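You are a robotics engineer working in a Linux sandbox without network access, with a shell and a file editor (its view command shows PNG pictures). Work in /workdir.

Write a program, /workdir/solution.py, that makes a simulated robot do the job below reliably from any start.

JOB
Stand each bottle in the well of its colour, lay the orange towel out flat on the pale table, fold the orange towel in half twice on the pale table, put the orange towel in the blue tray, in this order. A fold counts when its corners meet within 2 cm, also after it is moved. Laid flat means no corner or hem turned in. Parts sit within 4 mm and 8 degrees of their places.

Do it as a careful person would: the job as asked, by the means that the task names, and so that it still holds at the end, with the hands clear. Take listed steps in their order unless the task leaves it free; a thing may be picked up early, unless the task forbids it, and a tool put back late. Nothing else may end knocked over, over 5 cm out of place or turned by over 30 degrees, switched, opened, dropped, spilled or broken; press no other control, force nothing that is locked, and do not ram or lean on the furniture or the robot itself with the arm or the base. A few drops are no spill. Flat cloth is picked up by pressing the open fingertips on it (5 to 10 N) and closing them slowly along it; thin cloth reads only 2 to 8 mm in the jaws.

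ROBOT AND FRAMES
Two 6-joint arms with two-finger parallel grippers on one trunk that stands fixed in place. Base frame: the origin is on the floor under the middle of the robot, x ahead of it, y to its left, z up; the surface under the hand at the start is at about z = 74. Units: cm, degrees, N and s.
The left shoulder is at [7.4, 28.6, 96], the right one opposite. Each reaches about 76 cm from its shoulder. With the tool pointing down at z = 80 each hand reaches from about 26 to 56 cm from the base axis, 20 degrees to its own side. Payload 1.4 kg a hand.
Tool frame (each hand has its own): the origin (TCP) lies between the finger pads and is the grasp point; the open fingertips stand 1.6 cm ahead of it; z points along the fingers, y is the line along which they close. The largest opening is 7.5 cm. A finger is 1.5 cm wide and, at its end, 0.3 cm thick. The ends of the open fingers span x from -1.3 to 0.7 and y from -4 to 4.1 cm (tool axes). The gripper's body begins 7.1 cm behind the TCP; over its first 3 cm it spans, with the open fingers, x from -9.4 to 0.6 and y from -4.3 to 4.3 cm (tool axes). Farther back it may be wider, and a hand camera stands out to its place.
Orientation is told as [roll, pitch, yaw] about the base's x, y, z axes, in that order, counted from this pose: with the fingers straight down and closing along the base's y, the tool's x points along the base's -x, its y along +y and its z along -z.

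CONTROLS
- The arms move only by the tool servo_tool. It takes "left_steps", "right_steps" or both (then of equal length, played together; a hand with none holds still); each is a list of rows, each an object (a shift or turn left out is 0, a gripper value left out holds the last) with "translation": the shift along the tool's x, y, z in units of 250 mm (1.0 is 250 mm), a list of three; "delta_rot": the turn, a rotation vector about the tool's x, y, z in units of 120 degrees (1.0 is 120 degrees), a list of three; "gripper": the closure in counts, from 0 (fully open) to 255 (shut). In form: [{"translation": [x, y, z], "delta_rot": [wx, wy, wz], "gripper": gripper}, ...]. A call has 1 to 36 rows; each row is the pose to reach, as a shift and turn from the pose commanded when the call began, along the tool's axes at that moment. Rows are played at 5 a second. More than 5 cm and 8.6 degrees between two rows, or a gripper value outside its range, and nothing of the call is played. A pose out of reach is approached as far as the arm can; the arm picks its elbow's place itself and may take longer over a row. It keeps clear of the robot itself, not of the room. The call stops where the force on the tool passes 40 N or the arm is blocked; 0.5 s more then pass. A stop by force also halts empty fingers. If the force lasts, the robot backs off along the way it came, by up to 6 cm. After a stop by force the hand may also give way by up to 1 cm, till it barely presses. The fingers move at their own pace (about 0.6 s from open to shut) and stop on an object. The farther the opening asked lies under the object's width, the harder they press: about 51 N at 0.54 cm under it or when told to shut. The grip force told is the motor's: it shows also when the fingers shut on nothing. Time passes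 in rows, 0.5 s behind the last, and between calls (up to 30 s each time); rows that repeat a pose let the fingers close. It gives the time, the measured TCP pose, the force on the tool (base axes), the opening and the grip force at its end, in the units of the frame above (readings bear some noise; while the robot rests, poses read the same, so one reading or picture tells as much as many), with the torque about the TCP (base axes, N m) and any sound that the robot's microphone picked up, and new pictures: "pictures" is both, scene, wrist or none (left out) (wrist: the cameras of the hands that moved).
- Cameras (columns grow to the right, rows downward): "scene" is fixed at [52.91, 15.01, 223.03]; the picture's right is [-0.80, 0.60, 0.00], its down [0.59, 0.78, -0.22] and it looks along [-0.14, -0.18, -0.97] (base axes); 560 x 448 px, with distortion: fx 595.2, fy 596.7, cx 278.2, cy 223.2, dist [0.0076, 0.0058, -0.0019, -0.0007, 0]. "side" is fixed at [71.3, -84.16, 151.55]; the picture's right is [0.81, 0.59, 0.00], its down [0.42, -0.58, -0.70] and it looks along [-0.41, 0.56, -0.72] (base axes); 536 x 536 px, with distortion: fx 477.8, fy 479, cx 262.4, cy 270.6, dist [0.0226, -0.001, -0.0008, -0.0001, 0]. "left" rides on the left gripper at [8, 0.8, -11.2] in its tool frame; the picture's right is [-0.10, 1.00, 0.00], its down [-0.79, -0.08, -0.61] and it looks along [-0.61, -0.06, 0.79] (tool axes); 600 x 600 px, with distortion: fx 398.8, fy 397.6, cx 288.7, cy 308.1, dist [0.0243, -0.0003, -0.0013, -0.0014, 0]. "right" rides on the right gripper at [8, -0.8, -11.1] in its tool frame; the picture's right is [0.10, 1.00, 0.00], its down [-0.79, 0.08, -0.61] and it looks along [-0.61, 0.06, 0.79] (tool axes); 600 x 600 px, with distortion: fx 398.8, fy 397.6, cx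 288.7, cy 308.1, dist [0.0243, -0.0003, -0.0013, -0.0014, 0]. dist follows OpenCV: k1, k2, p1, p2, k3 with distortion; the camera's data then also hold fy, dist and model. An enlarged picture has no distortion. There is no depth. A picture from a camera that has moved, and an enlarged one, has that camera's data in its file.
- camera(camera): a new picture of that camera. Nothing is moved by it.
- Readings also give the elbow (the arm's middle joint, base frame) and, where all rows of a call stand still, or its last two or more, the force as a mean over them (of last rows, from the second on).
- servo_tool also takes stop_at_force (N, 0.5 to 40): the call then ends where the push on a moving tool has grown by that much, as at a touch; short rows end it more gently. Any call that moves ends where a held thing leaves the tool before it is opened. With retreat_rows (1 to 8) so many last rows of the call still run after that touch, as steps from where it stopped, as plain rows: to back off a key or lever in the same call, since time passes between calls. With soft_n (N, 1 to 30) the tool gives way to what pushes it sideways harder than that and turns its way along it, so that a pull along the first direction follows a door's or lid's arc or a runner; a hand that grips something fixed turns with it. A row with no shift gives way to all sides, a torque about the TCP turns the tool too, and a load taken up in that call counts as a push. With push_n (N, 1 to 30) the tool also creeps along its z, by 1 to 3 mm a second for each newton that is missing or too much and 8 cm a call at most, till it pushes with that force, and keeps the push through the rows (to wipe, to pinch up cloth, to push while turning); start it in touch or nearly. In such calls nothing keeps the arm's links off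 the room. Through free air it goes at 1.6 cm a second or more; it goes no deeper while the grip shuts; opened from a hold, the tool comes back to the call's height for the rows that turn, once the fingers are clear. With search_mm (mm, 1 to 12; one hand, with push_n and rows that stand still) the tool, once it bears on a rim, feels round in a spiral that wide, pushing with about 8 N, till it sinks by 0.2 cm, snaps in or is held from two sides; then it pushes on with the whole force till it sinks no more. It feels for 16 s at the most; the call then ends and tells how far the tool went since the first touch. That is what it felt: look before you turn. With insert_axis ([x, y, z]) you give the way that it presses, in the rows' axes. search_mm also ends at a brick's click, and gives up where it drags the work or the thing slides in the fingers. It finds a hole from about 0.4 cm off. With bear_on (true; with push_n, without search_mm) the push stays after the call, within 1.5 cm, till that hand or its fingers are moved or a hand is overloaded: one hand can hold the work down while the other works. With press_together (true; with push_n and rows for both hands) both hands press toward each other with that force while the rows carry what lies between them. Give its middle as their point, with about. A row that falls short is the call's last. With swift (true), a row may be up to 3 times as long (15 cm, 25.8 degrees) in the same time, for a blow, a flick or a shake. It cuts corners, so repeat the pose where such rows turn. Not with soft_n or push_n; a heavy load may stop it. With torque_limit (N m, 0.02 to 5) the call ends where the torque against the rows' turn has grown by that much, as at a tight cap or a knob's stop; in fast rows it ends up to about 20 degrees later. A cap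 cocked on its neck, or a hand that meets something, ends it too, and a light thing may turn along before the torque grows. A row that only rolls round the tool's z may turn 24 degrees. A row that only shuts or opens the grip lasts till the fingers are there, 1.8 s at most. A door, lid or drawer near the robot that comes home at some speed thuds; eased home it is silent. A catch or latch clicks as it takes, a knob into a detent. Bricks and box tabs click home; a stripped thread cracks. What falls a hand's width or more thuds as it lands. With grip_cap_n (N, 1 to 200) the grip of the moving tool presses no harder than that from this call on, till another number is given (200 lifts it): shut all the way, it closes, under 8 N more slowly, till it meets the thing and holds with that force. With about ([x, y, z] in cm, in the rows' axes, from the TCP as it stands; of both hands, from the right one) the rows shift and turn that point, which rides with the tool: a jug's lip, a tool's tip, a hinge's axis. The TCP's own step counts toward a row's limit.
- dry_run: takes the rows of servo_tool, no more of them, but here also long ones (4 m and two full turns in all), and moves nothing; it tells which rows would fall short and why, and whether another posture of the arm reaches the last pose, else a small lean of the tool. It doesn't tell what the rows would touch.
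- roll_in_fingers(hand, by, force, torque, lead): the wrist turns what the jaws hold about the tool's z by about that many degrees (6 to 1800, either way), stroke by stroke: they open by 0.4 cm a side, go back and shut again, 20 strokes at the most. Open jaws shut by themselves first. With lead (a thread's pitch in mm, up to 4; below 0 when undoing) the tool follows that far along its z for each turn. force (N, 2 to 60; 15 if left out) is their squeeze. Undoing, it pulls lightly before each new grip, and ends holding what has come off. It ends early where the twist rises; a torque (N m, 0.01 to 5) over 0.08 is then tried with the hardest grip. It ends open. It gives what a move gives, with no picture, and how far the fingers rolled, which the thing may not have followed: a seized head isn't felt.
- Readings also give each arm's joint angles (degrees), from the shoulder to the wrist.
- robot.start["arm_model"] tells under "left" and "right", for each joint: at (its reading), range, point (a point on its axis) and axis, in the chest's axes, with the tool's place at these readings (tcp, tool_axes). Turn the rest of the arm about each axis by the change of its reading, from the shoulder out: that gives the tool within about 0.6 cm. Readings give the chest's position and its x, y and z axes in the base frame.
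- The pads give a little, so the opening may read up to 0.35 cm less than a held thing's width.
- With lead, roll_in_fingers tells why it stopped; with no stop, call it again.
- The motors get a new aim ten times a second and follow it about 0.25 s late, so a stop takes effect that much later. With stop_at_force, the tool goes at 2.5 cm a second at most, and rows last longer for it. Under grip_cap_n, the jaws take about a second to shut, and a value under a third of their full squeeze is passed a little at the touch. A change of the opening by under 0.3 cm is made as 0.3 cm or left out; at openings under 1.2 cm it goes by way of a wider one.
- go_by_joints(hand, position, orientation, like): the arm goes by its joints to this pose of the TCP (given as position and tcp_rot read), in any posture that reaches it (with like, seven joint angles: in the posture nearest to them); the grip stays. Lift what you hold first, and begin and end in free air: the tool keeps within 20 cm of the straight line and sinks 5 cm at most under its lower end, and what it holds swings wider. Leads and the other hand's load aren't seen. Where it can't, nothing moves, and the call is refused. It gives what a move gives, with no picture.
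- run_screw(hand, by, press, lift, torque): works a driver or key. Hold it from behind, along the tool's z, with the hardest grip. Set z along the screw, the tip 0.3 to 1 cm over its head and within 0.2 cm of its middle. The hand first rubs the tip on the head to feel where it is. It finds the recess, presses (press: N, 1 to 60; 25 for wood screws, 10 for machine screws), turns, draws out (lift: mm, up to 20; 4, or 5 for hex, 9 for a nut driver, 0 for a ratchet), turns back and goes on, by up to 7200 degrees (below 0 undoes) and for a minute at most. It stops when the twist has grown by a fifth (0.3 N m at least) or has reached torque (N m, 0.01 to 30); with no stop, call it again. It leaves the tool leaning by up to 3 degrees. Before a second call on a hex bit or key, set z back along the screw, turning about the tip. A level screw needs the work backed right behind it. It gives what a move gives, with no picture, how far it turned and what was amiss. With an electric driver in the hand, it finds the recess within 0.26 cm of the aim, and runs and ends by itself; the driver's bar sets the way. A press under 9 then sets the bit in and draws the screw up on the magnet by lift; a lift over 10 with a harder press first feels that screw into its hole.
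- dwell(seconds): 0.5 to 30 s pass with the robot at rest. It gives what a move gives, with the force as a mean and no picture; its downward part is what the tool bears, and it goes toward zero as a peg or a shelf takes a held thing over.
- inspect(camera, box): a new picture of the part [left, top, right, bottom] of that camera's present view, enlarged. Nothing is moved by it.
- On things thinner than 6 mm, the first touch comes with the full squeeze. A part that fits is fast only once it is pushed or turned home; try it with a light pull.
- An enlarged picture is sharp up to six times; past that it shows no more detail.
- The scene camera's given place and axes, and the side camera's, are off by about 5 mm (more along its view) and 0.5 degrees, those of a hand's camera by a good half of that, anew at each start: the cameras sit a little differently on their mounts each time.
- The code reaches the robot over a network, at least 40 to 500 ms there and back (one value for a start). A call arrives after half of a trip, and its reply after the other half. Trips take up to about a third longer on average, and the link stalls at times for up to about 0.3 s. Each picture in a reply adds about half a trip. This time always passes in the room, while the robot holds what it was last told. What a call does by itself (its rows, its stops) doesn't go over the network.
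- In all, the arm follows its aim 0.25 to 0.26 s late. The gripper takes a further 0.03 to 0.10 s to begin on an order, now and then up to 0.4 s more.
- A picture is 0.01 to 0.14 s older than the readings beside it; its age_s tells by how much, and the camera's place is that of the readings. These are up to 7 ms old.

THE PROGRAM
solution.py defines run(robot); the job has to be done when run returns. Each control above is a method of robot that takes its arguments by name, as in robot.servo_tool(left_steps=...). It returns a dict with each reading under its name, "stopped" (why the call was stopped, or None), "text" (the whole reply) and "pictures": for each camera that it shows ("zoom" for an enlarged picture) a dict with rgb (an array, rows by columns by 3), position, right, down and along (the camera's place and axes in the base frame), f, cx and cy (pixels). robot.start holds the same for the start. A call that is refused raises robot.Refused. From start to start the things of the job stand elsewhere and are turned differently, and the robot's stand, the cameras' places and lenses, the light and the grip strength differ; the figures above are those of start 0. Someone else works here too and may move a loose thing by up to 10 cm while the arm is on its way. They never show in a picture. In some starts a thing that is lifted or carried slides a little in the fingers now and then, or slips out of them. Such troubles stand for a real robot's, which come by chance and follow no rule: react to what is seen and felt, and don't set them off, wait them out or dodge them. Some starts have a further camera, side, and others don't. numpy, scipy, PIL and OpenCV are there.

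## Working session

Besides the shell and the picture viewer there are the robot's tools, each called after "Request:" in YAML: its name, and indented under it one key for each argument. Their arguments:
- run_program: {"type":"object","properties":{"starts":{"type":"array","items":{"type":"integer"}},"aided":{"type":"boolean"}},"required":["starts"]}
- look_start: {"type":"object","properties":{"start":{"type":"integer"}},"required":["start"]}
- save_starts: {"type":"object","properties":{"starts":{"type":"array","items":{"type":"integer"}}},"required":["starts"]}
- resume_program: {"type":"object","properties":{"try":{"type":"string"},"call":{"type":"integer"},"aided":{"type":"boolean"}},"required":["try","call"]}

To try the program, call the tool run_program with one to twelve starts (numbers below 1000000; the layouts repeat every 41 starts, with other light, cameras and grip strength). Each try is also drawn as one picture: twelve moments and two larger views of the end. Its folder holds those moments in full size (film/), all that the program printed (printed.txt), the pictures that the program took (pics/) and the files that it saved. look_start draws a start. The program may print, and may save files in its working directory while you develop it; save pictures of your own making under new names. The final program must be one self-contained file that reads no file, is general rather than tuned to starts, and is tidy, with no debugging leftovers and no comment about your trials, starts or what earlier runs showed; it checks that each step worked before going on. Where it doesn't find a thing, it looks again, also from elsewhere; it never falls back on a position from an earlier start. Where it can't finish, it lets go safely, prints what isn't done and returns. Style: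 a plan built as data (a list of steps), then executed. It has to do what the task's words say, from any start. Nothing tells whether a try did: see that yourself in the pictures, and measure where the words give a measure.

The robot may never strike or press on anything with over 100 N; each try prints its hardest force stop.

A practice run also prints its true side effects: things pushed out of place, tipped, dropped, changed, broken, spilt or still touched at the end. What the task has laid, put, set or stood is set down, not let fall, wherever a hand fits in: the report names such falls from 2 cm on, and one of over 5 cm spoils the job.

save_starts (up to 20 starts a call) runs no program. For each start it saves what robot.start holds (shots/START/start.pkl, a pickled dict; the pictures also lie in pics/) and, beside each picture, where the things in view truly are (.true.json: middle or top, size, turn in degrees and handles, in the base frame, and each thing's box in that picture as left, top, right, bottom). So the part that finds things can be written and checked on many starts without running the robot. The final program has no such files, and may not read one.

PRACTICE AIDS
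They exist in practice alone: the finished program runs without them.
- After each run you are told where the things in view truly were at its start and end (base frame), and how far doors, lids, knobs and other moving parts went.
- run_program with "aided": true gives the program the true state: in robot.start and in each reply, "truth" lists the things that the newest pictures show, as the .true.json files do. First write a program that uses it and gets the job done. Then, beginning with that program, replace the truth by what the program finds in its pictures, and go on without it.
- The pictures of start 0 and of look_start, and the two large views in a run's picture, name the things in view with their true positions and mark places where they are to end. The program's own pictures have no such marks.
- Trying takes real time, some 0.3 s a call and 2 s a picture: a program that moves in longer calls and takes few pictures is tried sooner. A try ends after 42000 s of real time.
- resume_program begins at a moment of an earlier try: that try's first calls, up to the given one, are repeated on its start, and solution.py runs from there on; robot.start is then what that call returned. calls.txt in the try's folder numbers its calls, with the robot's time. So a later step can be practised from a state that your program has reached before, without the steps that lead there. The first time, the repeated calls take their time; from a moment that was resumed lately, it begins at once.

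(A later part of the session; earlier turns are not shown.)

```bash
cd /workdir; cat src/p7_cloth.py src/p6_towel_see.py src/p9_job.py
```

```text
# ---------------------------------------------------------------- handling cloth

EMPTY_JAWS = 0.03
SPLAY = 36.0
TILTS = combinations(*[range(-105, 106, 15)] * 3).T
TILTS = TILTS[norm(TILTS) <= 106]
PLATE_BERTH = OWN_BODY[0]._replace(rounding=1.5)

# One finger pins the cloth at the anchor. The other starts outside it, lower by the tilt, and
# sweeps along the bearing inward. Without drift, both sweep toward each other.
Pinch = namedtuple("Pinch", "anchor inward opening tilt drift", defaults=[1])


def best_pair(poses, costs):
    """The least cost for one or both hands, and the pose or row of poses that each takes for it."""
    if len(poses) == 1:
        (hand, total), = costs.items()
        return total.min(), {hand: chosen(poses[hand], total.argmin())}
    few = {hand: np.argsort(costs[hand])[:90] for hand in HANDS}
    (left, radii), (right, _) = (arm_balls(hand, chosen(poses[hand], few[hand]), HAND_ROOM)
                                 for hand in HANDS)
    gap = norm(left[:, None, ..., :7, None, :] - right[..., None, :7, :]) - radii[:7, None] - radii[:7]
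    total = (costs["left"][few["left"], None] + costs["right"][few["right"]]
             + tightness(gap.reshape(*gap.shape[:2], -1).min(-1)))
    picks = np.unravel_index(total.argmin(), total.shape)
    return total.min(), {hand: chosen(poses[hand], few[hand][k]) for hand, k in zip(HANDS, picks)}


def to_inner_finger(pinch, R):
    return R[..., 1] * np.sign(R[..., 1] @ heading(pinch.inward))[..., None]


def closed_to(pinch, pose, width):
    """The pose at which jaws that have closed to this width keep to the anchor and to the table."""
    drift = pinch.drift * (pinch.opening - width) / 2
    return shifted(pose, drift * to_inner_finger(pinch, pose.R) * [1, 1, -1])


def plan_pinches(rig, pinches, obstacles, freedom, then=None, yaws=(90, -90), leans=range(-36, 43, 6)):
    """The cost and the hands' poses for their pinches.

    freedom tells how far the jaws may turn, and then gives each hand a motion that is to follow.
    """
    off, flip, lean = combinations(freedom * np.arange(-2, 3) / 1.5, yaws, leans)
    poses, costs, obstacles = {}, {}, obstacles + [PLATE_BERTH]
    for hand, pinch in pinches.items():
        R = (attitude(pinch.inward + flip + off, 0, -np.sign(flip) * pinch.tilt)
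             @ turn_by(np.outer(lean, [0, -1, 0])))
        tips = pinch.anchor - pinch.opening / 2 * to_inner_finger(pinch, R)
        # A leaning finger stands on one corner of its end.
        tips += 0.5 * R[..., 0] * np.clip(3 * R[:, 2:, 0], -1, 1)
        poses[hand] = low = tip_pose(tips, R)
        other = rig.arms[opposite(hand)].aim if len(pinches) == 1 else None
        costs[hand] = (off / freedom) ** 2 + (lean / 25) ** 2 + sum(
            awkwardness(rig, hand, shifted(low, z * UP), obstacles, pinch.opening, other) / 2
            for z in (0, 7, TRAVEL_Z - pinch.anchor[2]))
        if then:
            later = awkwardness(rig, hand, joined(then[hand], low), obstacles)
            change = np.hypot(np.subtract.outer(off + flip, off + flip), np.subtract.outer(lean, lean))
            costs[hand] += np.minimum((later + (change / 20) ** 2).min(1), 30)
    return best_pair(poses, costs)


def hover(rig, poses, obstacles, opening):
    """Bring open hands a little over their poses, from above."""
    approach(rig, {hand: aloft(pose) for hand, pose in poses.items()}, obstacles, opening=opening)
    rig.travel({hand: [shifted(pose, z * UP) for z in (7, 5)] for hand, pose in poses.items()})


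def gather(rig, pinches, poses):
    """Press open fingertips on the cloth, and close them along it."""
    opening = pinches[next(iter(poses))].opening
    widths = np.r_[[opening] * 4, np.arange(opening, 1.2, -0.5), 0]
    # Rows in which a hand stands still would each wait for the fingers.
    ways = {hand: [shifted(closed_to(pinches[hand], pose, width), 0.12 * (1 - k % 2) * pose.R[:, 0])
                   for k, width in enumerate(widths)] for hand, pose in poses.items()}
    down = unit(sum(-UP @ pose.R for pose in poses.values()))
    if rig.move(ways, opening=widths, push_n=6, insert_axis=down.tolist()):
        rig.set_jaws(poses, 0.0, push_n=6, insert_axis=down.tolist())


def pinch_cloth(rig, pinches, poses, together=False):
    """Pinch cloth up from above; gives the point of it that each hand pinned."""
    rig.travel({hand: [shifted(pose, z * UP) for z in (2.5, 1, 0)] for hand, pose in poses.items()},
               loaded=True)
    for group in [poses] if together else [{hand: pose} for hand, pose in poses.items()]:
        gather(rig, pinches, group)
    pinned = {hand: rig.arms[hand].tip for hand in poses}
    rig.travel({hand: [Pose(rig.arms[hand].pose.p + 3.5 * UP, pose.R)]
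                for hand, pose in poses.items()}, speed=8)
    check_hold(rig, poses)
    return pinned


def holding(rig):
    return [hand for hand, arm in rig.arms.items() if EMPTY_JAWS < arm.opening < 3]


def check_hold(rig, hands):
    for hand in hands:
        if hand not in holding(rig):
            raise Trouble(f"the {hand} hand holds no cloth")


def pursue(rig, ways, **options):
    """Lead hands through their waypoints, going on where a pose between two of them falls short."""
    hand = next(iter(ways))
    for _ in range(4):
        path = stacked([rig.arms[hand].aim] + ways[hand]).p
        stopped = rig.move(ways, **options)
        if stopped != OUT_OF_REACH:
            break
        away = norm(path - rig.arms[hand].pose.p)
        passed = np.argmin(away[:-1] + away[1:] - norm(np.diff(path, axis=0)))
        ways = {name: way[passed:] for name, way in ways.items()}
    return stopped


def carry(rig, stations, obstacles, pitching=0.5, **options):
    """Lead held cloth through stations.

    A station is ({hand: the fingertip's place with the tool's axes}, how far these may turn).
    pitching is what a turn about the line between the hands costs, as against other turns.
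    """
    poses = {hand: arm.aim for hand, arm in rig.arms.items()}
    ways, obstacles = {hand: [] for hand in stations[0][0]}, obstacles + [PLATE_BERTH]
    for tips, freedom in stations:
        between = unit(tips["left"].p - tips["right"].p) if len(tips) > 1 else np.zeros(3)
        turned = (norm(TILTS) ** 2 + (pitching - 1) * (TILTS @ between) ** 2) / freedom ** 2
        choices, costs = {}, {}
        for hand, tip in tips.items():
            choices[hand] = tip_pose(tip.p, turn_by(TILTS) @ tip.R)
            motion = norm(inverse(hand, choices[hand]) - inverse(hand, poses[hand]))
            other = None if len(tips) > 1 else poses[opposite(hand)]
            costs[hand] = (turned + (motion / 120) ** 2
                           + awkwardness(rig, hand, choices[hand], obstacles, other=other))
        cost, best = best_pair(choices, costs)
        dbg("  carry", [(h[0], tips[h].p, turn_vector(best[h].R @ tips[h].R.T).round()) for h in tips], cost)  #dbg
        if np.isinf(cost):
            raise Trouble("the cloth cannot be carried there")
        poses.update(best)
        for hand in tips:
            ways[hand].append(best[hand])
    stopped = pursue(rig, ways, loaded=len(ways) > 1, **options)
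    if stopped and (stopped == OUT_OF_REACH or "stop_at_force" not in options):
        raise Trouble(stopped)
    check_hold(rig, ways)


def station(yaws, line, ahead, height, span, splay, freedom, lean=0.0):
    """Hands over a line on the table; splay turns their jaws toward the corners' diagonals.

    ahead, height, splay and lean are for both hands alike, or pairs for the left and the right one.
    """
    rows = np.transpose(np.broadcast_arrays(ahead, [span / 2, -span / 2], height, splay, lean))
    return {hand: Pose(placed(line, row[:3]),
                       line.R @ turn("y", -row[4]) @ attitude(yaws[hand] + HANDS[hand] * row[3]))
            for hand, row in zip(HANDS, rows) if hand in yaws}, freedom


def paired(hand, own, other):
    """A hand's own value and the other hand's, as a pair for the left and the right one."""
    return (own, other) if hand == "left" else (other, own)


def yaw_to_cloth(pinch, pose):
    return 90 * np.sign(wrapped(yaw_of(pose.R) - pinch.inward))


def let_go(rig, outward, obstacles, dabs=()):
    """Open the jaws with the inner fingers at rest, and leave each the way that its hem points.

    On their way these fingers dab the hem down, at the given distances.
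    """
    aims, widths = {hand: rig.arms[hand].aim for hand in outward}, np.arange(1.5, 5.6)

    def leg(hand, width, along, rise):
        aim = aims[hand]
        drift = aim.R[:, 1] * np.sign(aim.R[:, 1] @ outward[hand])
        pose = shifted(aim, drift * (width - 0.5) / 2 + along * outward[hand] + rise * UP)
        lowest = placed(pose, FINGERTIP)[2] - abs(drift[2]) * width / 2
        return shifted(pose, max(TABLE_Z + 0.9 - lowest, 0) * UP)

    def room_along(hand, way):
        return min(clearance(hand, stacked(way), obstacles + [PLATE_BERTH], widths[-1]).min(), 0.3)

    rig.move({hand: [leg(hand, w, 0, 0) for w in widths] for hand in aims}, opening=widths, loaded=True)
    # A hem that is to be dabbed at its very end is first left free to spring open.
    path = [(0, 2.2), (dabs[0] - 1, 1)] if dabs and dabs[0] > 1 else []
    path += [(at + 0.2 * k, rise) for at in dabs for k, rise in enumerate((0.2, -1.1, -1.1, 0.3))]
    path += [(dabs[-1] + 1, 2), (dabs[-1] + 1.2, 4)] if dabs else [(0.6, 0.3), (1, 2), (1.5, 4)]
    rig.move({hand: max(([leg(hand, widths[-1], share * along, rise) for along, rise in path]
                         for share in (1, 0.5, 0)), key=partial(room_along, hand)) for hand in aims},
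             speed=8, loaded=True)
    raise_hands(rig, obstacles, outward)


# ---------------------------------------------------------------- seeing the towel

TOWEL_LENGTH, TOWEL_WIDTH, LAYER = 44.8, 29.8, 0.6
# Points of the outline, anticlockwise and a quarter of a cm apart, and which of them are truly
# the towel's edge rather than that of the picture or of an arm.
Outline = namedtuple("Outline", "points sure")
# inward halves the corner; flaw is near 0 where it is square and sharp, with straight sides.
Corner = namedtuple("Corner", "point inward angle flaw")
# Corners and sides run anticlockwise from the near left; ragged is the outline's distance from them.
Sheet = namedtuple("Sheet", "pose corners sides ragged")


def find_towel(view, hidden, height=LAYER):
    """The towel's outline in a view; hidden tells which points of the table cannot be seen."""
    orange = coloured(view, "orange")
    parts = patches(morph(mask_from_above(view, orange, TABLE), cv2.MORPH_OPEN, 3), 900)
    if not parts:
        raise Trouble("the orange towel is not in sight")
    extent = TABLE.point(np.argwhere(parts[0]))
    grid = Grid(extent.min(0) - 5, extent.max(0) + 5, 0.08)
    mask = morph(mask_from_above(view, orange, grid, TABLE_Z + 0.7 * height), cv2.MORPH_OPEN, 2)
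    contours = cv2.findContours(mask.astype(np.uint8), cv2.RETR_EXTERNAL, cv2.CHAIN_APPROX_NONE)[0]
    points = smoothed(grid.point(max(contours, key=cv2.contourArea)[:, 0, ::-1]), 2)
    along = np.r_[0, np.cumsum(norm(np.diff(points, axis=0)))]
    points = np.stack([np.interp(np.arange(0, along[-1], 0.25), along, v) for v in points.T], -1)
    beside = points + 0.7 * unit(np.cross(np.roll(points, -2, 0) - np.roll(points, 2, 0), UP))
    on_wood = minimum_filter1d(sample(wooden(view), view.pixel(beside)), 7, mode="wrap") > 0.9
    return Outline(points, view.shows(points, 4) & (on_wood | ~hidden(points)))


def smoothed(loop, sigma):
    return gaussian_filter1d(loop, sigma, axis=0, mode="wrap")


def area_within(points):
    return np.cross(points, np.roll(points, -1, 0))[:, 2].sum() / 2


def find_corners(outline):
    """All places where the outline juts out."""
    loop = smoothed(outline.points, 1.2)
    near, middle, far = (np.array([np.roll(loop, -k, 0), np.roll(loop, k, 0)]) for k in (4, 10, 16))
    sides = unit(far - near)
    angle = (bearing(sides[1]) - bearing(sides[0])) % 360
    bent = norm(np.cross(middle - near, sides)).sum(0)
    blunt = norm(np.cross(outline.points - near, sides)).sum(0)
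    flaw = ((angle - 88) / 15) ** 2 + (bent / 0.2) ** 2 + (np.maximum(blunt - 0.25, 0) / 0.3) ** 2
    jut = (bearing(middle[1] - loop) - bearing(middle[0] - loop)) % 360
    peaks = ((jut == minimum_filter1d(jut, 21, mode="wrap")) & (jut < 155)
             & minimum_filter1d(outline.sure, 17, mode="wrap"))
    inward = unit(np.cross(UP, middle[0] - middle[1]))
    return [Corner(outline.points[k], inward[k], angle[k], flaw[k]) for k in np.flatnonzero(peaks)]


def sight_lowest(view):
    """The line of sight to the lowest point of the hanging towel, if that is in view."""
    mask = morph(coloured(view, "orange"), cv2.MORPH_OPEN, 3)
    for part in patches(mask, 1500):
        rays = unit(view.ray(np.argwhere(part)[:, ::-1]))
        if rays[:, 2].max() > 0.4:
            dbg_lowest(view, mask, unit(rays[rays[:, 2] < rays[:, 2].min() + 0.015].mean(0)))  #dbg
            return view.pose.p, unit(rays[rays[:, 2] < rays[:, 2].min() + 0.015].mean(0))
    return None


def crossing(sights, guess):
    """The point nearest to lines of sight, and by how much they miss it; guess settles what they leave open."""
    def misses(point):
        return np.array([np.cross(point - eye, ray) for eye, ray in sights])

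    point = least_squares(lambda point: np.append(misses(point), 0.06 * (point - guess)[:2]), guess).x
    return point, norm(misses(point)).max()


def edge_between(left, right):
    """A frame in the middle of an edge, with its y toward the left end."""
    return frame(at_height((left + right) / 2, TABLE_Z), bearing(left - right) - 90)


def fit_sheet(outline):
    """The four-sided figure that is nearest to an outline."""
    facing = (cv2.minAreaRect(outline.points[:, :2].astype(np.float32))[2] + 45) % 90 - 45
    corners = outline.points[(outline.points @ heading(facing + 135 + 90 * np.arange(4)).T).argmax(0)]
    sides = np.roll(corners, -1, 0) - corners
    inside = np.cross(unit(sides), outline.points[:, None] - corners)[..., 2].min(1)
    facing = bearing(sides[1] - sides[3] + np.cross(UP, sides[0] - sides[2]))
    return Sheet(frame(corners.mean(0), facing), corners, norm(sides), abs(inside).max())


# ---------------------------------------------------------------- the job

# act makes one attempt and looks at its outcome, done judges that outcome, recover makes ready for
# another attempt after a mishap, and needs is the step whose outcome this one builds on.
Step = namedtuple("Step", "name act done recover attempts needs")


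def recover_bottles(rig, room):
    if not holds_bottle(rig, room):
        room.held = None
        rig.set_jaws(HANDS, 3.9, grip_cap_n=200)
    survey_bench(rig, room)
    if room.held:
        park_bottle(rig, room)


def recover_towel(rig, room):
    """Lay down whatever cloth the hands still hold, and look at it afresh."""
    hands = holding(rig)
    if hands:
        lane, arms = plan_lane(room.obstacles())[1], rig.arms
        tips = np.array([arms[hand].tip for hand in hands])
        for hand in set(HANDS) - set(hands):
            rig.set_jaws([hand], 5.0)
            raise_hands(rig, room.obstacles(), [hand])
        drop = tips[:, 2].max() - TABLE_Z - 3.5
        with contextlib.suppress(Trouble):
            if drop > 20 and len(hands) == 1:
                make_way(rig, opposite(hands[0]), room.obstacles())
            way = placed(lane, [30, 0, 0]) - tips.mean(0) if drop > 20 else 0
            carry(rig, [({hand: Pose(at_height(tip + way * along, tip[2] - drop * down), arms[hand].aim.R)
                          for hand, tip in zip(hands, tips)}, 40) for along, down in ((0.7, 0.3), (1, 1))],
                  room.obstacles(but=["tray"]), speed=12)
    rig.set_jaws(HANDS, 5.0)
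    survey_towel(rig, room)


def build_plan():
    """The steps of the job, in their order."""
    ready = Step("calibrate the arms and the cameras", calibrate, lambda room: room.calibrated,
                 lambda rig, room: raise_hands(rig, []), 3, None)
    bench = Step("find the bottles' holder", survey_bench, lambda room: room.holder,
                 recover_bottles, 3, ready)
    bottles = Step("stand each bottle in its well", seat_next_bottle, all_seated,
                   recover_bottles, 30, bench)
    found = Step("find the towel and the tray", survey_towel, lambda room: room.towel and room.tray,
                 recover_towel, 3, bottles)
    roomy = Step("make room for the towel", make_room, lambda room: room.tray and spare_room(room) > 3.6,
                 recover_towel, 2, found)
    flat = Step("lay the towel out flat", flatten_towel, lies_flat, recover_towel, 30, found)
    halved = Step("fold the towel in half", partial(fold_towel, fold=FIRST_FOLD), is_halved,
                  recover_towel, 8, flat)
    turned = Step("turn the halved towel", turn_towel, is_turned, recover_towel, 10, halved)
    quartered = Step("fold the towel in half again", partial(fold_towel, fold=SECOND_FOLD), is_quartered,
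                     recover_towel, 8, turned)
    stowed = Step("put the towel in the tray", put_in_tray, is_stowed, recover_towel, 8, quartered)
    tidy = Step("put the tray back", lambda rig, room: push_tray(rig, room, -room.tray_shift),
                lambda room: abs(room.tray_shift) < 2, recover_towel, 3, None)
    return [ready, bench, bottles, found, roomy, flat, halved, turned, quartered, stowed, tidy]


def carry_out(rig, room, step):
    """Attempt a step until it is done, making good the steps that it builds on if need be."""
    while not step.done(room):
        if room.tries[step.name] >= step.attempts or step.needs and not carry_out(rig, room, step.needs):
            return False
        room.tries[step.name] += 1
        dbg("STEP", step.name, room.tries[step.name]); dbg_cap(60 if "flat" in step.name else 200)  #dbg
        for action in (step.act, step.recover, step.recover, step.recover):
            try:
                action(rig, room)
                break
            except Trouble as trouble:
                print(f"{step.name}: {trouble}")
                dbg("TROUBLE", trouble)  #dbg
    return True


def run(robot):
    rig, room, undone = Rig(robot), Room(), []
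    for step in build_plan():
        if step.needs in undone or not carry_out(rig, room, step):
            undone.append(step)
    print("Not done: " + "; ".join(step.name for step in undone) if undone else "The job is done.")
```

```bash
cd /workdir; cat src/p2_reach.py src/dbg.py src/tv.py src/tt.py src/all.py
```

```text
# ---------------------------------------------------------------- reaching past things

Box = namedtuple("Box", "pose half rounding")


def ball(centre, radius):
    return Box(Pose(centre, np.eye(3)), np.zeros(3), radius)


def box_distance(box, points):
    over = np.abs(local(box.pose, points)) - box.half
    return norm(np.maximum(over, 0)) + np.minimum(over.max(-1), 0) - box.rounding


# The plate that bears the arms, the mast between them, and the unseen corner behind the left one.
OWN_BODY = [Box(frame([0, 0, 82.5], 0), np.array([16.7, 60, 3.7]), 0),
            Box(frame([-6, 0, 125], 0), np.array([4, 3, 40]), 2),
            Box(frame([-20, 46, 120], 0), np.array([20, 6, 30]), 0)]
ARM_RADIUS = 4.6
# Distance from the fingertip, and the finger's breadth and thickness there.
FINGER_SHAPE = [(0.15, 1.5, 0.3), (1, 1.9, 0.45), (2, 2.4, 0.7), (3, 3.5, 1), (4, 4.8, 1.4),
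                (5.5, 7, 2.2)]
# Balls (x, y, z, radius) for the gripper's body, its motor, the wrist and the camera.
HAND_BULK = ([(x, y, -7.4, 1.5) for x in (-0.8, -4.4, -8) for y in (-3.1, 0, 3.1)]
             + [(-4.4, 0, -11.5, 3.3), (*WRIST, 3.5), (4, 0, -11.5, 1.5), (8.9, 0, -12.3, 2.3)])
# A few large balls for the room that the hands leave each other.
HAND_ROOM = [(0, 0, -1, 3.5), (-4.8, 0, -7.5, 8.3), (*WRIST, 4), (8.9, 0, -12.3, 4.2)]


def hand_balls(opening=None):
    """Balls that stand for a hand; without an opening, for shut fingers and only coarsely."""
    if opening is None:
        return [(0, 0, 0.6, 1), (-1, 0, -3, 2.2)] + HAND_BULK
    return [(0.7 - thick / 2 - share * (broad - thick), side * (opening + thick) / 2,
             FINGERTIP[2] - back, thick / 2) for back, broad, thick in FINGER_SHAPE
            for share in (0, 0.5, 1) for side in (-1, 1)] + HAND_BULK


def arm_balls(hand, poses, balls):
    """Centres and radii of a hand's balls in these poses, and of seven more for the forearm."""
    balls = np.array(balls, float)
    elbow, end, motor, _ = skeleton(hand, inverse(hand, poses))
    centres = poses.p[..., None, :] + balls[:, :3] @ np.swapaxes(poses.R, -1, -2)
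    return (np.concatenate([centres, motor[..., None, :], np.linspace(end, elbow, 6, axis=-2)], -2),
            np.r_[balls[:, 3], [3.8] * 7])


def clearance(hand, poses, obstacles, opening=None, other=None):
    """For each pose, the least gap to the table, the obstacles, the robot and the other hand."""
    centres, radii = arm_balls(hand, poses, hand_balls(opening))
    gaps = [box_distance(box, centres) - radii for box in OWN_BODY + obstacles]
    gaps.append((centres[..., 2] - TABLE_Z - radii)[..., -7 - len(HAND_BULK):])
    near = centres[..., :-7, :] - shoulder(hand)
    for link in (centres[..., -1:, :] - shoulder(hand), -10 * UP):
        share = np.clip((near * link).sum(-1) / (link * link).sum(-1), 0, 1)
        gaps.append(norm(near - share[..., None] * link) - ARM_RADIUS - radii[:-7])
    if other is not None:
        centres, radii = arm_balls(hand, poses, HAND_ROOM)
        others, sizes = arm_balls(opposite(hand), other, HAND_ROOM)
        gaps.append((norm(centres[..., None, :] - others) - sizes).min(-1) - radii)
    return np.min([gap.min(-1) for gap in gaps], axis=0)


def opposite(hand):
    return "right" if hand == "left" else "left"


def tightness(gap):
    return np.where(gap > 0.15, 5 * np.clip(1 - gap / 2.5, 0, 1) ** 2, np.inf)


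def awkwardness(rig, hand, poses, obstacles, opening=None, other=None):
    """A cost for each pose that rises near obstacles and the joints' ends, to infinity."""
    slack = rig.arms[hand].slack(poses)
    cost = np.where(slack > 1.5, 4 * np.clip(1 - slack / 14, 0, 1) ** 2, np.inf)
    fit = np.isfinite(cost)
    if fit.any():
        cost[fit] += tightness(clearance(hand, chosen(poses, fit), obstacles, opening, other))
    return cost


def swing(hand, a, b, count):
    """Waypoints from pose a to pose b, with all joints turning evenly."""
    return [forward(hand, q)
            for q in np.linspace(inverse(hand, a), inverse(hand, b), count + 1)[1:]]


def route(rig, hand, goal, obstacles):
    """Six waypoints that take a raised hand to a raised goal, clear of the obstacles."""
    arm = rig.arms[hand]
    straight = arm.between(arm.aim, goal, np.arange(1, 7) / 6)
    ends = inverse(hand, stacked([arm.aim, goal]))
    ways = [swing(hand, arm.aim, goal, 6), [chosen(straight, k) for k in range(6)]]
    for facing in (-20 * HANDS[hand], ends[:, 0].mean()):
        ahead = forward(hand, [facing, 12, 96, 62, 0, ends[:, 5].mean()])
        ways.append(swing(hand, arm.aim, ahead, 3) + swing(hand, ahead, goal, 3))

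    def risk(way):
        poses = stacked([pose for a, b in zip([arm.aim] + way, way) for pose in swing(hand, a, b, 2)])
        room = np.minimum(clearance(hand, poses, obstacles, arm.opening),
                          3 + poses.p[:, 2] - min(arm.aim.p[2], goal.p[2], TRAVEL_Z + 3))
        return round(np.sum(np.maximum(1.5 - room, 0) ** 3))

    return min(ways, key=risk)


def approach(rig, goals, obstacles, **options):
    """Take raised hands to raised goals: together, or else one after the other."""
    def ways(hands):
        return {hand: route(rig, hand, goals[hand], obstacles) for hand in hands}

    def astray(hand):
        return norm(rig.arms[hand].pose.p - goals[hand].p) > 2

    stopped = rig.move(ways(goals), **options)
    if stopped == OUT_OF_REACH:
        for hand in (*goals, *goals):
            stopped = rig.move(ways([hand]), **options)
    for hand in filter(astray, goals):
        stopped = stopped or rig.move({hand: [goals[hand]]}, **options)
    if stopped or any(map(astray, goals)):
        raise Trouble(stopped or "the arms are in each other's way")


def descend(rig, hand, goal, tolerance):
    """Ease a hand straight down to its goal."""
    above = rig.arms[hand].pose.p[2] - goal.p[2]
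    if above > 2:
        rig.go(hand, *(shifted(goal, z * UP) for z in (0.6 * above, 1.2, 0)))
    rig.settle(hand, goal, tolerance)


def raise_hands(rig, obstacles, hands=tuple(HANDS)):
    """Draw low hands up to the height at which they pass over everything."""
    ways = {}
    for hand in hands:
        arm = rig.arms[hand]
        rise = TRAVEL_Z - placed(arm.aim, FINGERTIP)[2]
        if rise > 1:
            shift = at_height(combinations((-6, -3, 0, 3, 6), (-6, -3, 0, 3, 6)).T, rise)
            turns = np.tile(arm.aim.R, (len(shift), 1, 1))
            cost = norm(shift[:, :2]) + sum(np.minimum(awkwardness(
                rig, hand, Pose(arm.aim.p + share * shift, turns), obstacles, arm.opening), 30)
                for share in (0.3, 0.6, 1))
            ways[hand] = [shifted(arm.aim, shift[cost.argmin()])]
    if ways and rig.move(ways):
        for hand, way in ways.items():
            rig.move({hand: way})


# Joint angles that hold an arm over the robot's own plate, or folded back behind it.
RESTING = {
    "left": [(-60, -3, 103, 70, 0, 0), (-85, -3, 103, 70, 0, 0), (-6, -55, 135, -60, 0, 0)],
    "right": [(-50, -3, 103, 70, 0, 0), (-90, -3, 103, 70, 0, 0), (-115, -3, 103, 70, 0, 0)],
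}


def make_way(rig, hand, obstacles):
    """Rest a raised hand on its own side, unless it is there already."""
    if HANDS[hand] * rig.arms[hand].pose.p[1] < 25:
        rest = max(RESTING[hand], key=lambda q: -abs(q[0] - 40 * HANDS[hand]))
        approach(rig, {hand: forward(hand, rest)}, obstacles)


def hidden_by(hand, pose, eye, points):
    """Which points an arm in this pose hides from the eye."""
    centres, radii = arm_balls(hand, pose, hand_balls())
    centres = np.vstack([centres, np.linspace(centres[-1], shoulder(hand), 6)]) - eye
    widths = np.arcsin(np.minimum((np.r_[radii, [ARM_RADIUS] * 6] + 1.5) / norm(centres), 1))
    return (unit(points - eye) @ unit(centres).T > np.cos(widths)).any(-1)


def behind_arms(rig, points):
    return np.any([hidden_by(hand, arm.pose, rig.scene.pose.p, points)
                   for hand, arm in rig.arms.items()], axis=0)


def clear_view(rig, points, obstacles, hands=tuple(HANDS)):
    """Rest those arms that hide any of these points from the scene camera; they must be raised."""
    ways = {}
    for hand in hands:
        now = inverse(hand, rig.arms[hand].aim)
        best = min([now] + RESTING[hand], key=lambda q: 1e-4 * np.abs(now - q).max()
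                   + hidden_by(hand, forward(hand, q), rig.scene.pose.p, points).mean())
        if best is not now:
            ways[hand] = route(rig, hand, forward(hand, best), obstacles)
    if ways:
        rig.travel(ways)



# ---- development only
import pickle, traceback, sys, time
np.set_printoptions(precision=2, suppress=True, linewidth=220)
_LOG = open('log.txt', 'w', buffering=1)
_S = dict(n=0, t=0, truth={}, views=0, last=None)
def _f(x): return round(float(x), 2) if isinstance(x, (float, np.floating)) else x
def dbg(*a): print('[%d %.0fs]' % (_S['n'], _S['t']), *map(_f, a), file=_LOG)
def dbg_move(rig, hand, goal, reply, options):
    arm = rig.arms[hand]
    dbg('   mv', hand[0], 'tip', arm.tip, 'err', arm.read.p - goal.p, norm(turn_vector(goal.R.T @ arm.read.R)), 'F', arm.force, 'w', arm.opening, options or '', reply['stopped'] or '',
        [l for l in reply['text'].split('\n') if not l.startswith(('left_', 'right_', 'chest', 'time', 'left joints', 'right joints', 'stopped in'))] or '')
def dbg_view(rig, view, name):
    _S['views'] += 1
    view.id = _S['n']
    with open('views.pkl', 'ab') as f:
        pickle.dump(dict(n=_S['n'], name=name, jpg=cv2.imencode('.jpg', view.rgb, [1, 97, cv2.IMWRITE_JPEG_SAMPLING_FACTOR, cv2.IMWRITE_JPEG_SAMPLING_FACTOR_444])[1], K=view.K, pose=tuple(view.pose), balance=view.balance, truth=dict(_S['truth']),
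                         tools={h: tuple(a.pose) for h, a in rig.arms.items()}, openings={h: a.opening for h, a in rig.arms.items()}), f)
def dbg_img(name, rgb): cv2.imwrite('d%03d_%s.jpg' % (_S['n'], name), np.ascontiguousarray(rgb[..., ::-1]))
def truth(name): return _S['truth'].get(name)
def _take_truth(reply):
    for t in reply.get('truth') or []: _S['truth'][t['name']] = t
_call = Rig.call
def _logged(self, control, **k):
    _S['n'] += 1
    reply = _call(self, control, **k)
    _S['t'] = reply.get('time', _S['t']); _S['last'] = reply
    _take_truth(reply)
    return reply
Rig.call = _logged
def save_cal(rig):
    pickle.dump(dict(errors={h: a.errors for h, a in rig.arms.items()}, scene=tuple(rig.scene.pose), balance=rig.balance), open('cal.pkl', 'wb'))
def dbg_bottle(view, mask, pose, room):
    im = view.rgb.copy(); im[morph(mask, cv2.MORPH_GRADIENT, 1) & mask] = (0, 255, 255)
    cv2.polylines(im, [cv2.convexHull(np.round(view.pixel(placed(pose, BOTTLE))).astype(np.int32))], True, (255, 0, 255), 1)
    for w in WELLS: cv2.polylines(im, [np.round(np.clip(view.pixel(placed(room.holder.pose, w + circle(2.125))), -9000, 9000)).astype(np.int32)], True, (0, 0, 0), 1)
    dbg_img('b', im)

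def _true_towel():
    t = truth('orange towel')
    if not t: return ''
    c = np.array(t['own_corners'])
    return ('TRUE', c.ravel(), 'top', t['top_z'], 'open', t['lies_open'], 'gaps03,12,01,23', np.array([norm((c[a] - c[b])[:2]) for a, b in ((0, 3), (1, 2), (0, 1), (2, 3))]))
def dbg_towel(room):
    s = fit_sheet(room.towel)
    dbg('TOWEL area', area_within(room.towel.points), 'at', s.pose.p[:2], bearing(s.pose.R[:, 0]), 'sides', s.sides, 'ragged', s.ragged, 'flaws', [round(c.flaw, 1).item() for c in find_corners(room.towel)])
    dbg('     ', *_true_towel())
PICS = False
def dbg_side(rig, r=24):
    if not PICS or _S.get('side') is False: return
    try:
        if 'side' not in _S: _S['side'] = rig.call('camera', camera='side')['pictures']['side']
        p = np.mean([rig.arms[h].tip for h in holding(rig) or HANDS], axis=0); p[2] = (p[2] + 74) / 2
        v = View.of(_S['side']); px = v.pixel(p + circle(r)); c = px.mean(0); s = max(np.ptp(px, axis=0).max() / 2, 45)
        c = np.clip(c, s, np.array(v.rgb.shape[1::-1]) - s)
        dbg_img('side', rig.call('inspect', camera='side', box=[int(c[0] - s), int(c[1] - s), int(c[0] + s), int(c[1] + s)])['pictures']['zoom']['rgb'])
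        dbg('     ', *_true_towel())
    except Trouble: _S['side'] = False
def dbg_hold(rig, side=False):
    if not PICS: return
    for h in holding(rig): rig.hand_view(h)
    if side: dbg_side(rig, 18)
    else: dbg('     ', *_true_towel())
CAP = 900
class Capped(Exception): pass
def dbg_cap(more=0):
    if _S['t'] > CAP + more: raise Capped
_run, _calibrate = run, calibrate
def calibrate(rig, room): _calibrate(rig, room); save_cal(rig)
def run(robot):
    _take_truth(robot.start)
    try: _run(robot)
    except Capped: print('capped')
def dbg_lowest(view, mask, ray):
    im = view.rgb.copy(); im[morph(mask, cv2.MORPH_GRADIENT, 1) & mask] = (0, 255, 255)
    cv2.circle(im, tuple(int(v) for v in view.pixel(view.pose.p + 20 * ray)), 9, (255, 0, 255), 2)
    dbg_img('low', im[::-1, ::-1])
PICS=True;CAP=230
def all_seated(room): return True
_run2=run
def run(robot):
    global SECOND_FOLD
    k=int(abs(robot.start['left_position'][0])*100+.5)%3;L=(44,56,68)[k];dbg('VARIANT',L)
    SECOND_FOLD=SECOND_FOLD._replace(laying=[(s,r,[(a,h,L if l==56 else l) for a,h,l in p]) for s,r,p in SECOND_FOLD.laying])
    _run2(robot)
PICS=True;CAP=300
def all_seated(room): return True
CAP=800
```

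```bash
cd /workdir; grep -n "^def \|^Grip\|^Fold\|^FIRST\|^SECOND" src_bak062/p8_towel.py; python3 - <<'E'
import re
s=open('/workdir/src_bak062/p8_towel.py').read()
i=s.index('# ---------------------------------------------------------------- folding')
j=s.index('def has_size')
print(s[i:j])
i=s.index('def take_edge'); j=s.index('def corner_pairs'); print(s[i:j])
s=open('/workdir/src_bak062/p6_towel_see.py').read()
i=s.index('def find_far_edge'); print(s[i:])
E
```

```text
8:Grip = namedtuple("Grip", "layers depth opening splay tilt")
12:def survey_tray(rig, room):
21:def survey_towel(rig, room, height=LAYER):
32:def plan_lane(obstacles):
44:def push_tray(rig, room, by):
67:def spare_room(room, by=0.0):
73:def make_room(rig, room):
89:def confirm_towel(rig, room, hand, point):
104:def take_edge(rig, room, corners, grip, goal, splay):
132:def corner_pairs(outline):
147:def open_edge(outline):
160:def tip_pinches(outline, tip, depth):
168:def take_tip(rig, room, lane, hands, tips, depth=4.3):
186:def tips_near(outline, spot, spread):
197:def hang(rig, room, lane, hand, yaw):
209:def hanging_room(rig, hand):
213:def level_poses(rig, hand, point, obstacles, places, lean, roll, dislike):
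230:def find_lowest(rig, room, hand):
257:def catch_lowest(rig, room, hand):
279:def tip_over(rig, room, lane, yaws, high):
298:def exchange_corner(rig, room, lane, yaws, hand):
313:def stretch(rig, room, lane, yaws):
323:def take_short_edge(rig, room, lane, unfolding):
358:def shake_out(rig, room, lane, yaws, span):
366:def hand_span(rig):
370:def taut_span(width, holds, grip):
374:def lift_edge(rig, room, lane, corners):
382:def glance(rig, near, height):
388:def draw_out(rig, room, lane, yaws, span):
405:def flatten_towel(rig, room):
427:def lies_flat(room):
440:Fold = namedtuple("Fold", "grip rise fall depths short aside gain")
443:FIRST_FOLD = Fold(SINGLE, [(5, 6, -1), (6, 27, -0.4), (12, 17, 0)],
445:SECOND_FOLD = Fold(DOUBLE, [(6, 6, -1), (10, 8.5, -0.4)],
449:def plan_slide(rig, obstacles, now, goal, spots):
466:def slide_towel(rig, room, now, twists, places, holds):
485:def turn_towel(rig, room):
494:def take_middle(rig, room, end):
527:def halve_towel(rig, room):
547:def nudge(rig, room, hand, anchor, way, by):
562:def fold_towel(rig, room, fold):
595:def has_size(room, across, ahead, ragged=2.4):
602:def is_turned(room):
606:def is_halved(room):
610:def is_quartered(room, ragged=2.4):
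614:def is_stowed(room):
619:def tray_walls(tray):
626:def sloping(hand, yaw, line, place, tilt):
631:def take_spine(rig, room, spine):
653:def to_upper_finger(R):
657:def plan_scoop(rig, obstacles, hems):
669:def take_hems(rig, room):
716:def plan_lay(rig, obstacles, tray, yaw):
727:def put_in_tray(rig, room):
# ---------------------------------------------------------------- folding and putting away

WHOLE_LENGTH, WHOLE_WIDTH = (43.5, 46.2), (27.8, 31.6)
HALF_LENGTH, HALF_WIDTH = (20.2, 23.8), (12.5, 16.5)

# The hands rise from the near edge and fall to 2 cm short of their goal, through places (ahead,
# height, share of the splay). There the crease should lie at depths from the far edge. The goal is
# the mirror image of the hold, less short at the left and right end, and aside to the left.
Fold = namedtuple("Fold", "grip rise fall depths short aside gain")
# Lifting the whole towel's edge high draws its far end into reach. Its upper half is laid a little
# to the left, since the second fold will need less cloth for the inner layer than for the outer.
FIRST_FOLD = Fold(SINGLE, [(5, 6, -1), (6, 27, -0.4), (12, 17, 0)],
                  [(-7, 14.5, 0.3), (-2.7, 10, 0.7), (0, 3.3, 1)], (23.15, 22.85), (1.7, 1.0), 1.0, 1.8)
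SECOND_FOLD = Fold(DOUBLE, [(6, 6, -1), (10, 8.5, -0.4)],
                   [(-8, 10.5, 0), (-3, 8.5, 0.6), (0, 4.5, 1)], (15.5, 15.5), (0.3, 0.0), 0.0, 0.0)


def plan_slide(rig, obstacles, now, goal, spots):
    """The cost and the hands' ways for sliding the towel by two spots on it."""
    twist = wrapped(bearing(goal.R[:, 0]) - bearing(now.R[:, 0]))
    yaw, lean, later = combinations(range(-180, 180, 15), *[range(-30, 31, 15)] * 2)[..., None]
    shares = np.linspace(0, 1, 7)
    frames = Pose(now.p + np.minimum(2 * shares[:, None], 1) * (goal.p - now.p),
                  turn("z", shares * twist) @ now.R)
    R = attitude(yaw + shares * twist, lean + shares * (later - lean))
    ways = {hand: tip_pose(frames.p + frames.R @ at_height(spot, 2 * LAYER), R)
            for hand, spot in zip(HANDS, spots)}
    return best_pair(ways, {
        hand: (np.hypot(lean, later)[:, 0] / 30) ** 2
        + awkwardness(rig, hand, way, obstacles, 6.0).max(1)
        + awkwardness(rig, hand, aloft(chosen(way, np.s_[:, 0])), obstacles, 6.0)
        for hand, way in ways.items()})


def slide_towel(rig, room, now, twists, places, holds):
    """Press open fingers on the towel and slide it, with the first of these choices that will do."""
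    obstacles = room.obstacles()
    lane = plan_lane(obstacles)[1]
    for twist, ahead, spots in itertools.product(twists, places, holds):
        goal = Pose(placed(lane, [ahead, 0, 0]), lane.R @ turn("z", twist))
        cost, ways = plan_slide(rig, obstacles, now, goal, spots)
        dbg("slide", spots, twist, cost, {h: (yaw_of(w.R)[[0, -1]], w.R[[0, -1], 2, 0]) for h, w in ways.items()})  #dbg
        if np.isfinite(cost):
            break
    else:
        raise Trouble("the towel cannot be slid from where it lies")
    hover(rig, {hand: chosen(way, 0) for hand, way in ways.items()}, obstacles, 6.0)
    rig.travel({hand: [chosen(way, 0)] for hand, way in ways.items()}, speed=8, loaded=True)
    rig.travel({hand: [chosen(way, k) for k in (0, 0, 0, *range(len(way.p)))]
                for hand, way in ways.items()}, speed=5, push_n=2)
    rig.move({hand: [shifted(arm.aim, 2.5 * UP)] for hand, arm in rig.arms.items()})


def turn_towel(rig, room):
    """Slide the halved towel round, so that its hems lie to the right."""
    sheet = fit_sheet(room.towel)
    facing = bearing(sheet.pose.R[:, 0]) - 90 * (sheet.sides[0] < sheet.sides[1])
    slide_towel(rig, room, frame(sheet.pose.p, facing), (-92, -80), (18.5, 15.5),
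                [((-7.5, aside), (7.5, -aside)) for aside in (10.5, 7.5)])
    survey_towel(rig, room, 2 * LAYER)


def take_middle(rig, room, end):
    """Pinch up both ends of the flat towel's middle line; gives the hands' yaws and that line.

    The jaws close a little askew, which sets the far half off to the left: the second fold will
    need less cloth for its inner layer than for its outer one.
    """
    sheet = fit_sheet(room.towel)
    if norm((placed(sheet.pose, [0, 12.6, 0]) - shoulder("left"))[:2]) > 50:
        slide_towel(rig, room, sheet.pose, [0], [16], [((-back, 10.5), (-back, -10.5)) for back in (13, 9)])
        survey_towel(rig, room)
    corners, opening = fit_sheet(room.towel).corners, OPENING
    ends = corners[[3, 2]] + 22.6 * unit(corners[:2] - corners[[3, 2]])
    line, width = edge_between(*ends), norm(ends[0] - ends[1])
    way = bearing(line.R[:, 0]) - SKEW
    pinches = {hand: Pinch(placed(line, [0, side * (width / 2 - 2), LAYER]) + opening / 2 * heading(way),
                           way, opening, 0, 0) for hand, side in HANDS.items()}
    cost, poses = plan_pinches(rig, pinches, room.obstacles(), 0.5,
                               dict.fromkeys(HANDS, joined(end, inverted(line))))
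    dbg("take middle", cost, line.p, {h: (yaw_of(p.R).round(), p.R[:, 2]) for h, p in poses.items()})  #dbg
    if np.isinf(cost):
        raise Trouble("the towel's middle is out of reach")
    hover(rig, poses, room.obstacles(), opening)
    for hand, point in zip(HANDS, ends):
        confirm_towel(rig, room, hand, point + 1.4 * UP)
        descend(rig, hand, shifted(poses[hand], UP), 0.15)
    pinned = pinch_cloth(rig, pinches, {hand: shifted(arm.aim, -UP) for hand, arm in rig.arms.items()}, True)
    dbg("pinned", {h: local(line, p) for h, p in pinned.items()}); dbg_hold(rig, True)  #dbg
    return {hand: yaw_to_cloth(pinches[hand], poses[hand]) for hand in HANDS}, line


OPENING, SKEW, LEAN = 5.0, 11.0, (67, 45)


def halve_towel(rig, room):
    """Lift the towel by its middle till the halves hang together, and draw them back to the robot.

    The hands lean so far that the bend under them makes up for the bend at the table.
    """
    obstacles = room.obstacles()
    lane = plan_lane(obstacles)[1]
    yaws, line = take_middle(rig, room, Pose(placed(lane, [10, 0, 2]), lane.R @ turn("y", -30)))
    over, span, room.laid = partial(station, yaws), hand_span(rig) + 0.4, "folded"
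    carry(rig, [over(line, 0, 12, span, 0, 20), over(line, 0, 23.5, span, 0, 30, 20),
                over(lane, 39, 23, span, 0, 30, LEAN)], obstacles, 9, speed=12, rest=4)
    dbg_side(rig)  #dbg
    for speed, path in ((6, [(37, 21.8, LEAN), (24, 15.3, LEAN)]), (12, [(16, 7, 40), (10, 2, 25)])):
        carry(rig, [over(lane, ahead, height, span, 0, 30, lean) for ahead, height, lean in path],
              obstacles, 9, speed=speed)
        dbg_side(rig)  #dbg
    let_go(rig, dict.fromkeys(HANDS, -lane.R[:, 0]), obstacles)
    survey_towel(rig, room, 2 * LAYER)


def nudge(rig, room, hand, anchor, way, by):
    """Draw the top layer a little way toward an anchor, by a pinch that is only begun."""
    pinch, obstacles = Pinch(anchor, way, 7.0, 0.0), room.obstacles()
    cost, poses = plan_pinches(rig, {hand: pinch}, obstacles, 5)
    dbg("nudge", hand, anchor, way, by, cost)  #dbg
    if np.isinf(cost):
        raise Trouble("the towel's top layer is out of reach")
    hover(rig, poses, obstacles, pinch.opening)
    rig.go(hand, *(shifted(poses[hand], z * UP) for z in (2.5, 1, 0)), loaded=True)
    gather(rig, {hand: pinch}, poses, pinch.opening - by)
    if PICS: rig.hand_view(hand); dbg("     ", *_true_towel())  #dbg
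    rig.go(hand, Pose(rig.arms[hand].pose.p + 4 * UP, poses[hand].R), speed=8)
    if PICS: rig.hand_view(hand); dbg("     ", *_true_towel())  #dbg


def fold_towel(rig, room, fold):
    """Lay the near edge on the far one."""
    sheet, obstacles, grip = fit_sheet(room.towel), room.obstacles(), fold.grip
    near, width = edge_between(*sheet.corners[:2]), max(sheet.sides[0], sheet.sides[2] - 0.5)
    yaws, holds = take_edge(rig, room, sheet.corners[:2], grip,
                            Pose(placed(near, [22, 0, 0]), near.R), grip.splay)
    over, span, thick = partial(station, yaws), taut_span(width, holds, grip), grip.layers * LAYER

    def ending(short):
        return edge_between(*(
            placed(far, holds[hand] * [-1, 1, 0] + [-by, fold.aside + side * width / 2, 0])
            for (hand, side), by in zip(HANDS.items(), short)))

    def arc(line, path):
        return [over(line, ahead, height, span, share * grip.splay, 25) for ahead, height, share in path]

    carry(rig, arc(near, fold.rise), obstacles, speed=12)
    far = find_far_edge(glance(rig, near, thick), near, sheet.sides[2] + 0.3)
    dbg("far edge", local(near, far.p), bearing(far.R[:, 0]) - bearing(near.R[:, 0]), holds)  #dbg
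    dbg_side(rig)  #dbg
    carry(rig, arc(ending(np.add(fold.short, 2)), fold.fall), obstacles, speed=10)
    # The crease rolls on by half of the way that the hands go.
    behind = find_crease(glance(rig, near, 2 * thick), far, width, fold.depths)
    end = ending(fold.short - np.clip(fold.gain * behind, -2, 3))
    carry(rig, [over(end, 0, 0.8 + 2 * thick, min(span, hand_span(rig)), grip.splay, 25)],
          obstacles, speed=5)
    dbg_hold(rig)  #dbg
    let_go(rig, {hand: far.R @ heading(side * grip.splay) for hand, side in HANDS.items()},
           obstacles, (2.2, 3.3))
    room.packet_facing = 0.0
    survey_towel(rig, room, 2 * thick)



def take_edge(rig, room, corners, grip, goal, splay):
    """Pinch up the corners of the towel's near edge, to lay them down at the frame goal.

    Gives the hands' yaws to the edge, and where each holds the cloth, counted from its corner.
    """
    line, height = edge_between(*corners), grip.layers * LAYER
    corners, pinches, then = dict(zip(HANDS, corners)), {}, {}
    for hand, side in HANDS.items():
        anchor = corners[hand] + line.R @ [grip.depth, -2.7 * side, height]
        pinches[hand] = Pinch(anchor, bearing(line.R[:, 0]) - side * grip.splay, grip.opening, grip.tilt)
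        end = Pose(placed(goal, local(line, anchor) + 3 * UP),
                   goal.R @ turn("z", side * (splay + grip.splay)))
        then[hand] = joined(end, inverted(Pose(anchor, line.R)))
    cost, poses = plan_pinches(rig, pinches, room.obstacles(), 6, then)
    dbg("take edge", cost, {h: (yaw_of(p.R).round(), p.R[:, 2]) for h, p in poses.items()})  #dbg
    if np.isinf(cost):
        raise Trouble("the towel's corners are out of reach")
    hover(rig, poses, room.obstacles(), grip.opening)
    for hand in HANDS:
        confirm_towel(rig, room, hand, corners[hand] + (height + 0.8) * UP)
    pinned = pinch_cloth(rig, pinches, poses)
    dbg_hold(rig)  #dbg
    if grip.layers > 1 and min(arm.opening for arm in rig.arms.values()) < 0.42:
        raise Trouble("a layer of the towel was left behind")
    return ({hand: yaw_to_cloth(pinches[hand], poses[hand]) for hand in HANDS},
            {hand: (pinned[hand] - corners[hand]) @ line.R for hand in HANDS})



def find_far_edge(outline, near, width):
    """The frame of the edge that stays on the table while the one at near is lifted."""
    points = outline.points[outline.sure]
    points = points[local(near, points)[:, 0] > 12]
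    if len(points) < 40:
        raise Trouble("the towel's far edge is not in sight")
    guess = Pose(placed(near, [np.percentile(local(near, points)[:, 0], 85), 0, 0]), near.R)
    points = points[local(guess, points)[:, 0] > -9]
    spread = np.array([5, 2, 0, 0, 0, 8])

    def misses(values):
        seen = local(moved(guess, values * spread), points)
        return np.r_[np.maximum(seen[:, 0], abs(seen[:, 1]) - width / 2) / 0.3, values]

    return moved(guess, spread * least_squares(misses, np.zeros(6), loss="soft_l1").x)


def find_crease(outline, far, width, depths):
    """How much farther than depths a crease lies from the far edge, at its left and right end."""
    x, y = local(far, outline.points[outline.sure])[:, :2].T
    behind = -x - np.interp(-y, [-width / 2, width / 2], depths)
    along = (abs(behind) < 3) & (abs(y) < width / 2 - 2)
    if along.sum() < 16:
        return np.zeros(2)

    def misses(line):
        return np.r_[(line[0] + line[1] * y - behind)[along] / 0.3, line[1] / 0.01]

    middle, slope = least_squares(misses, [0, 0], loss="soft_l1").x
    dbg("crease", along.sum(), middle + slope * width * np.array([0.5, -0.5]))  #dbg
    return middle + slope * width * np.array([0.4, -0.4])
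```

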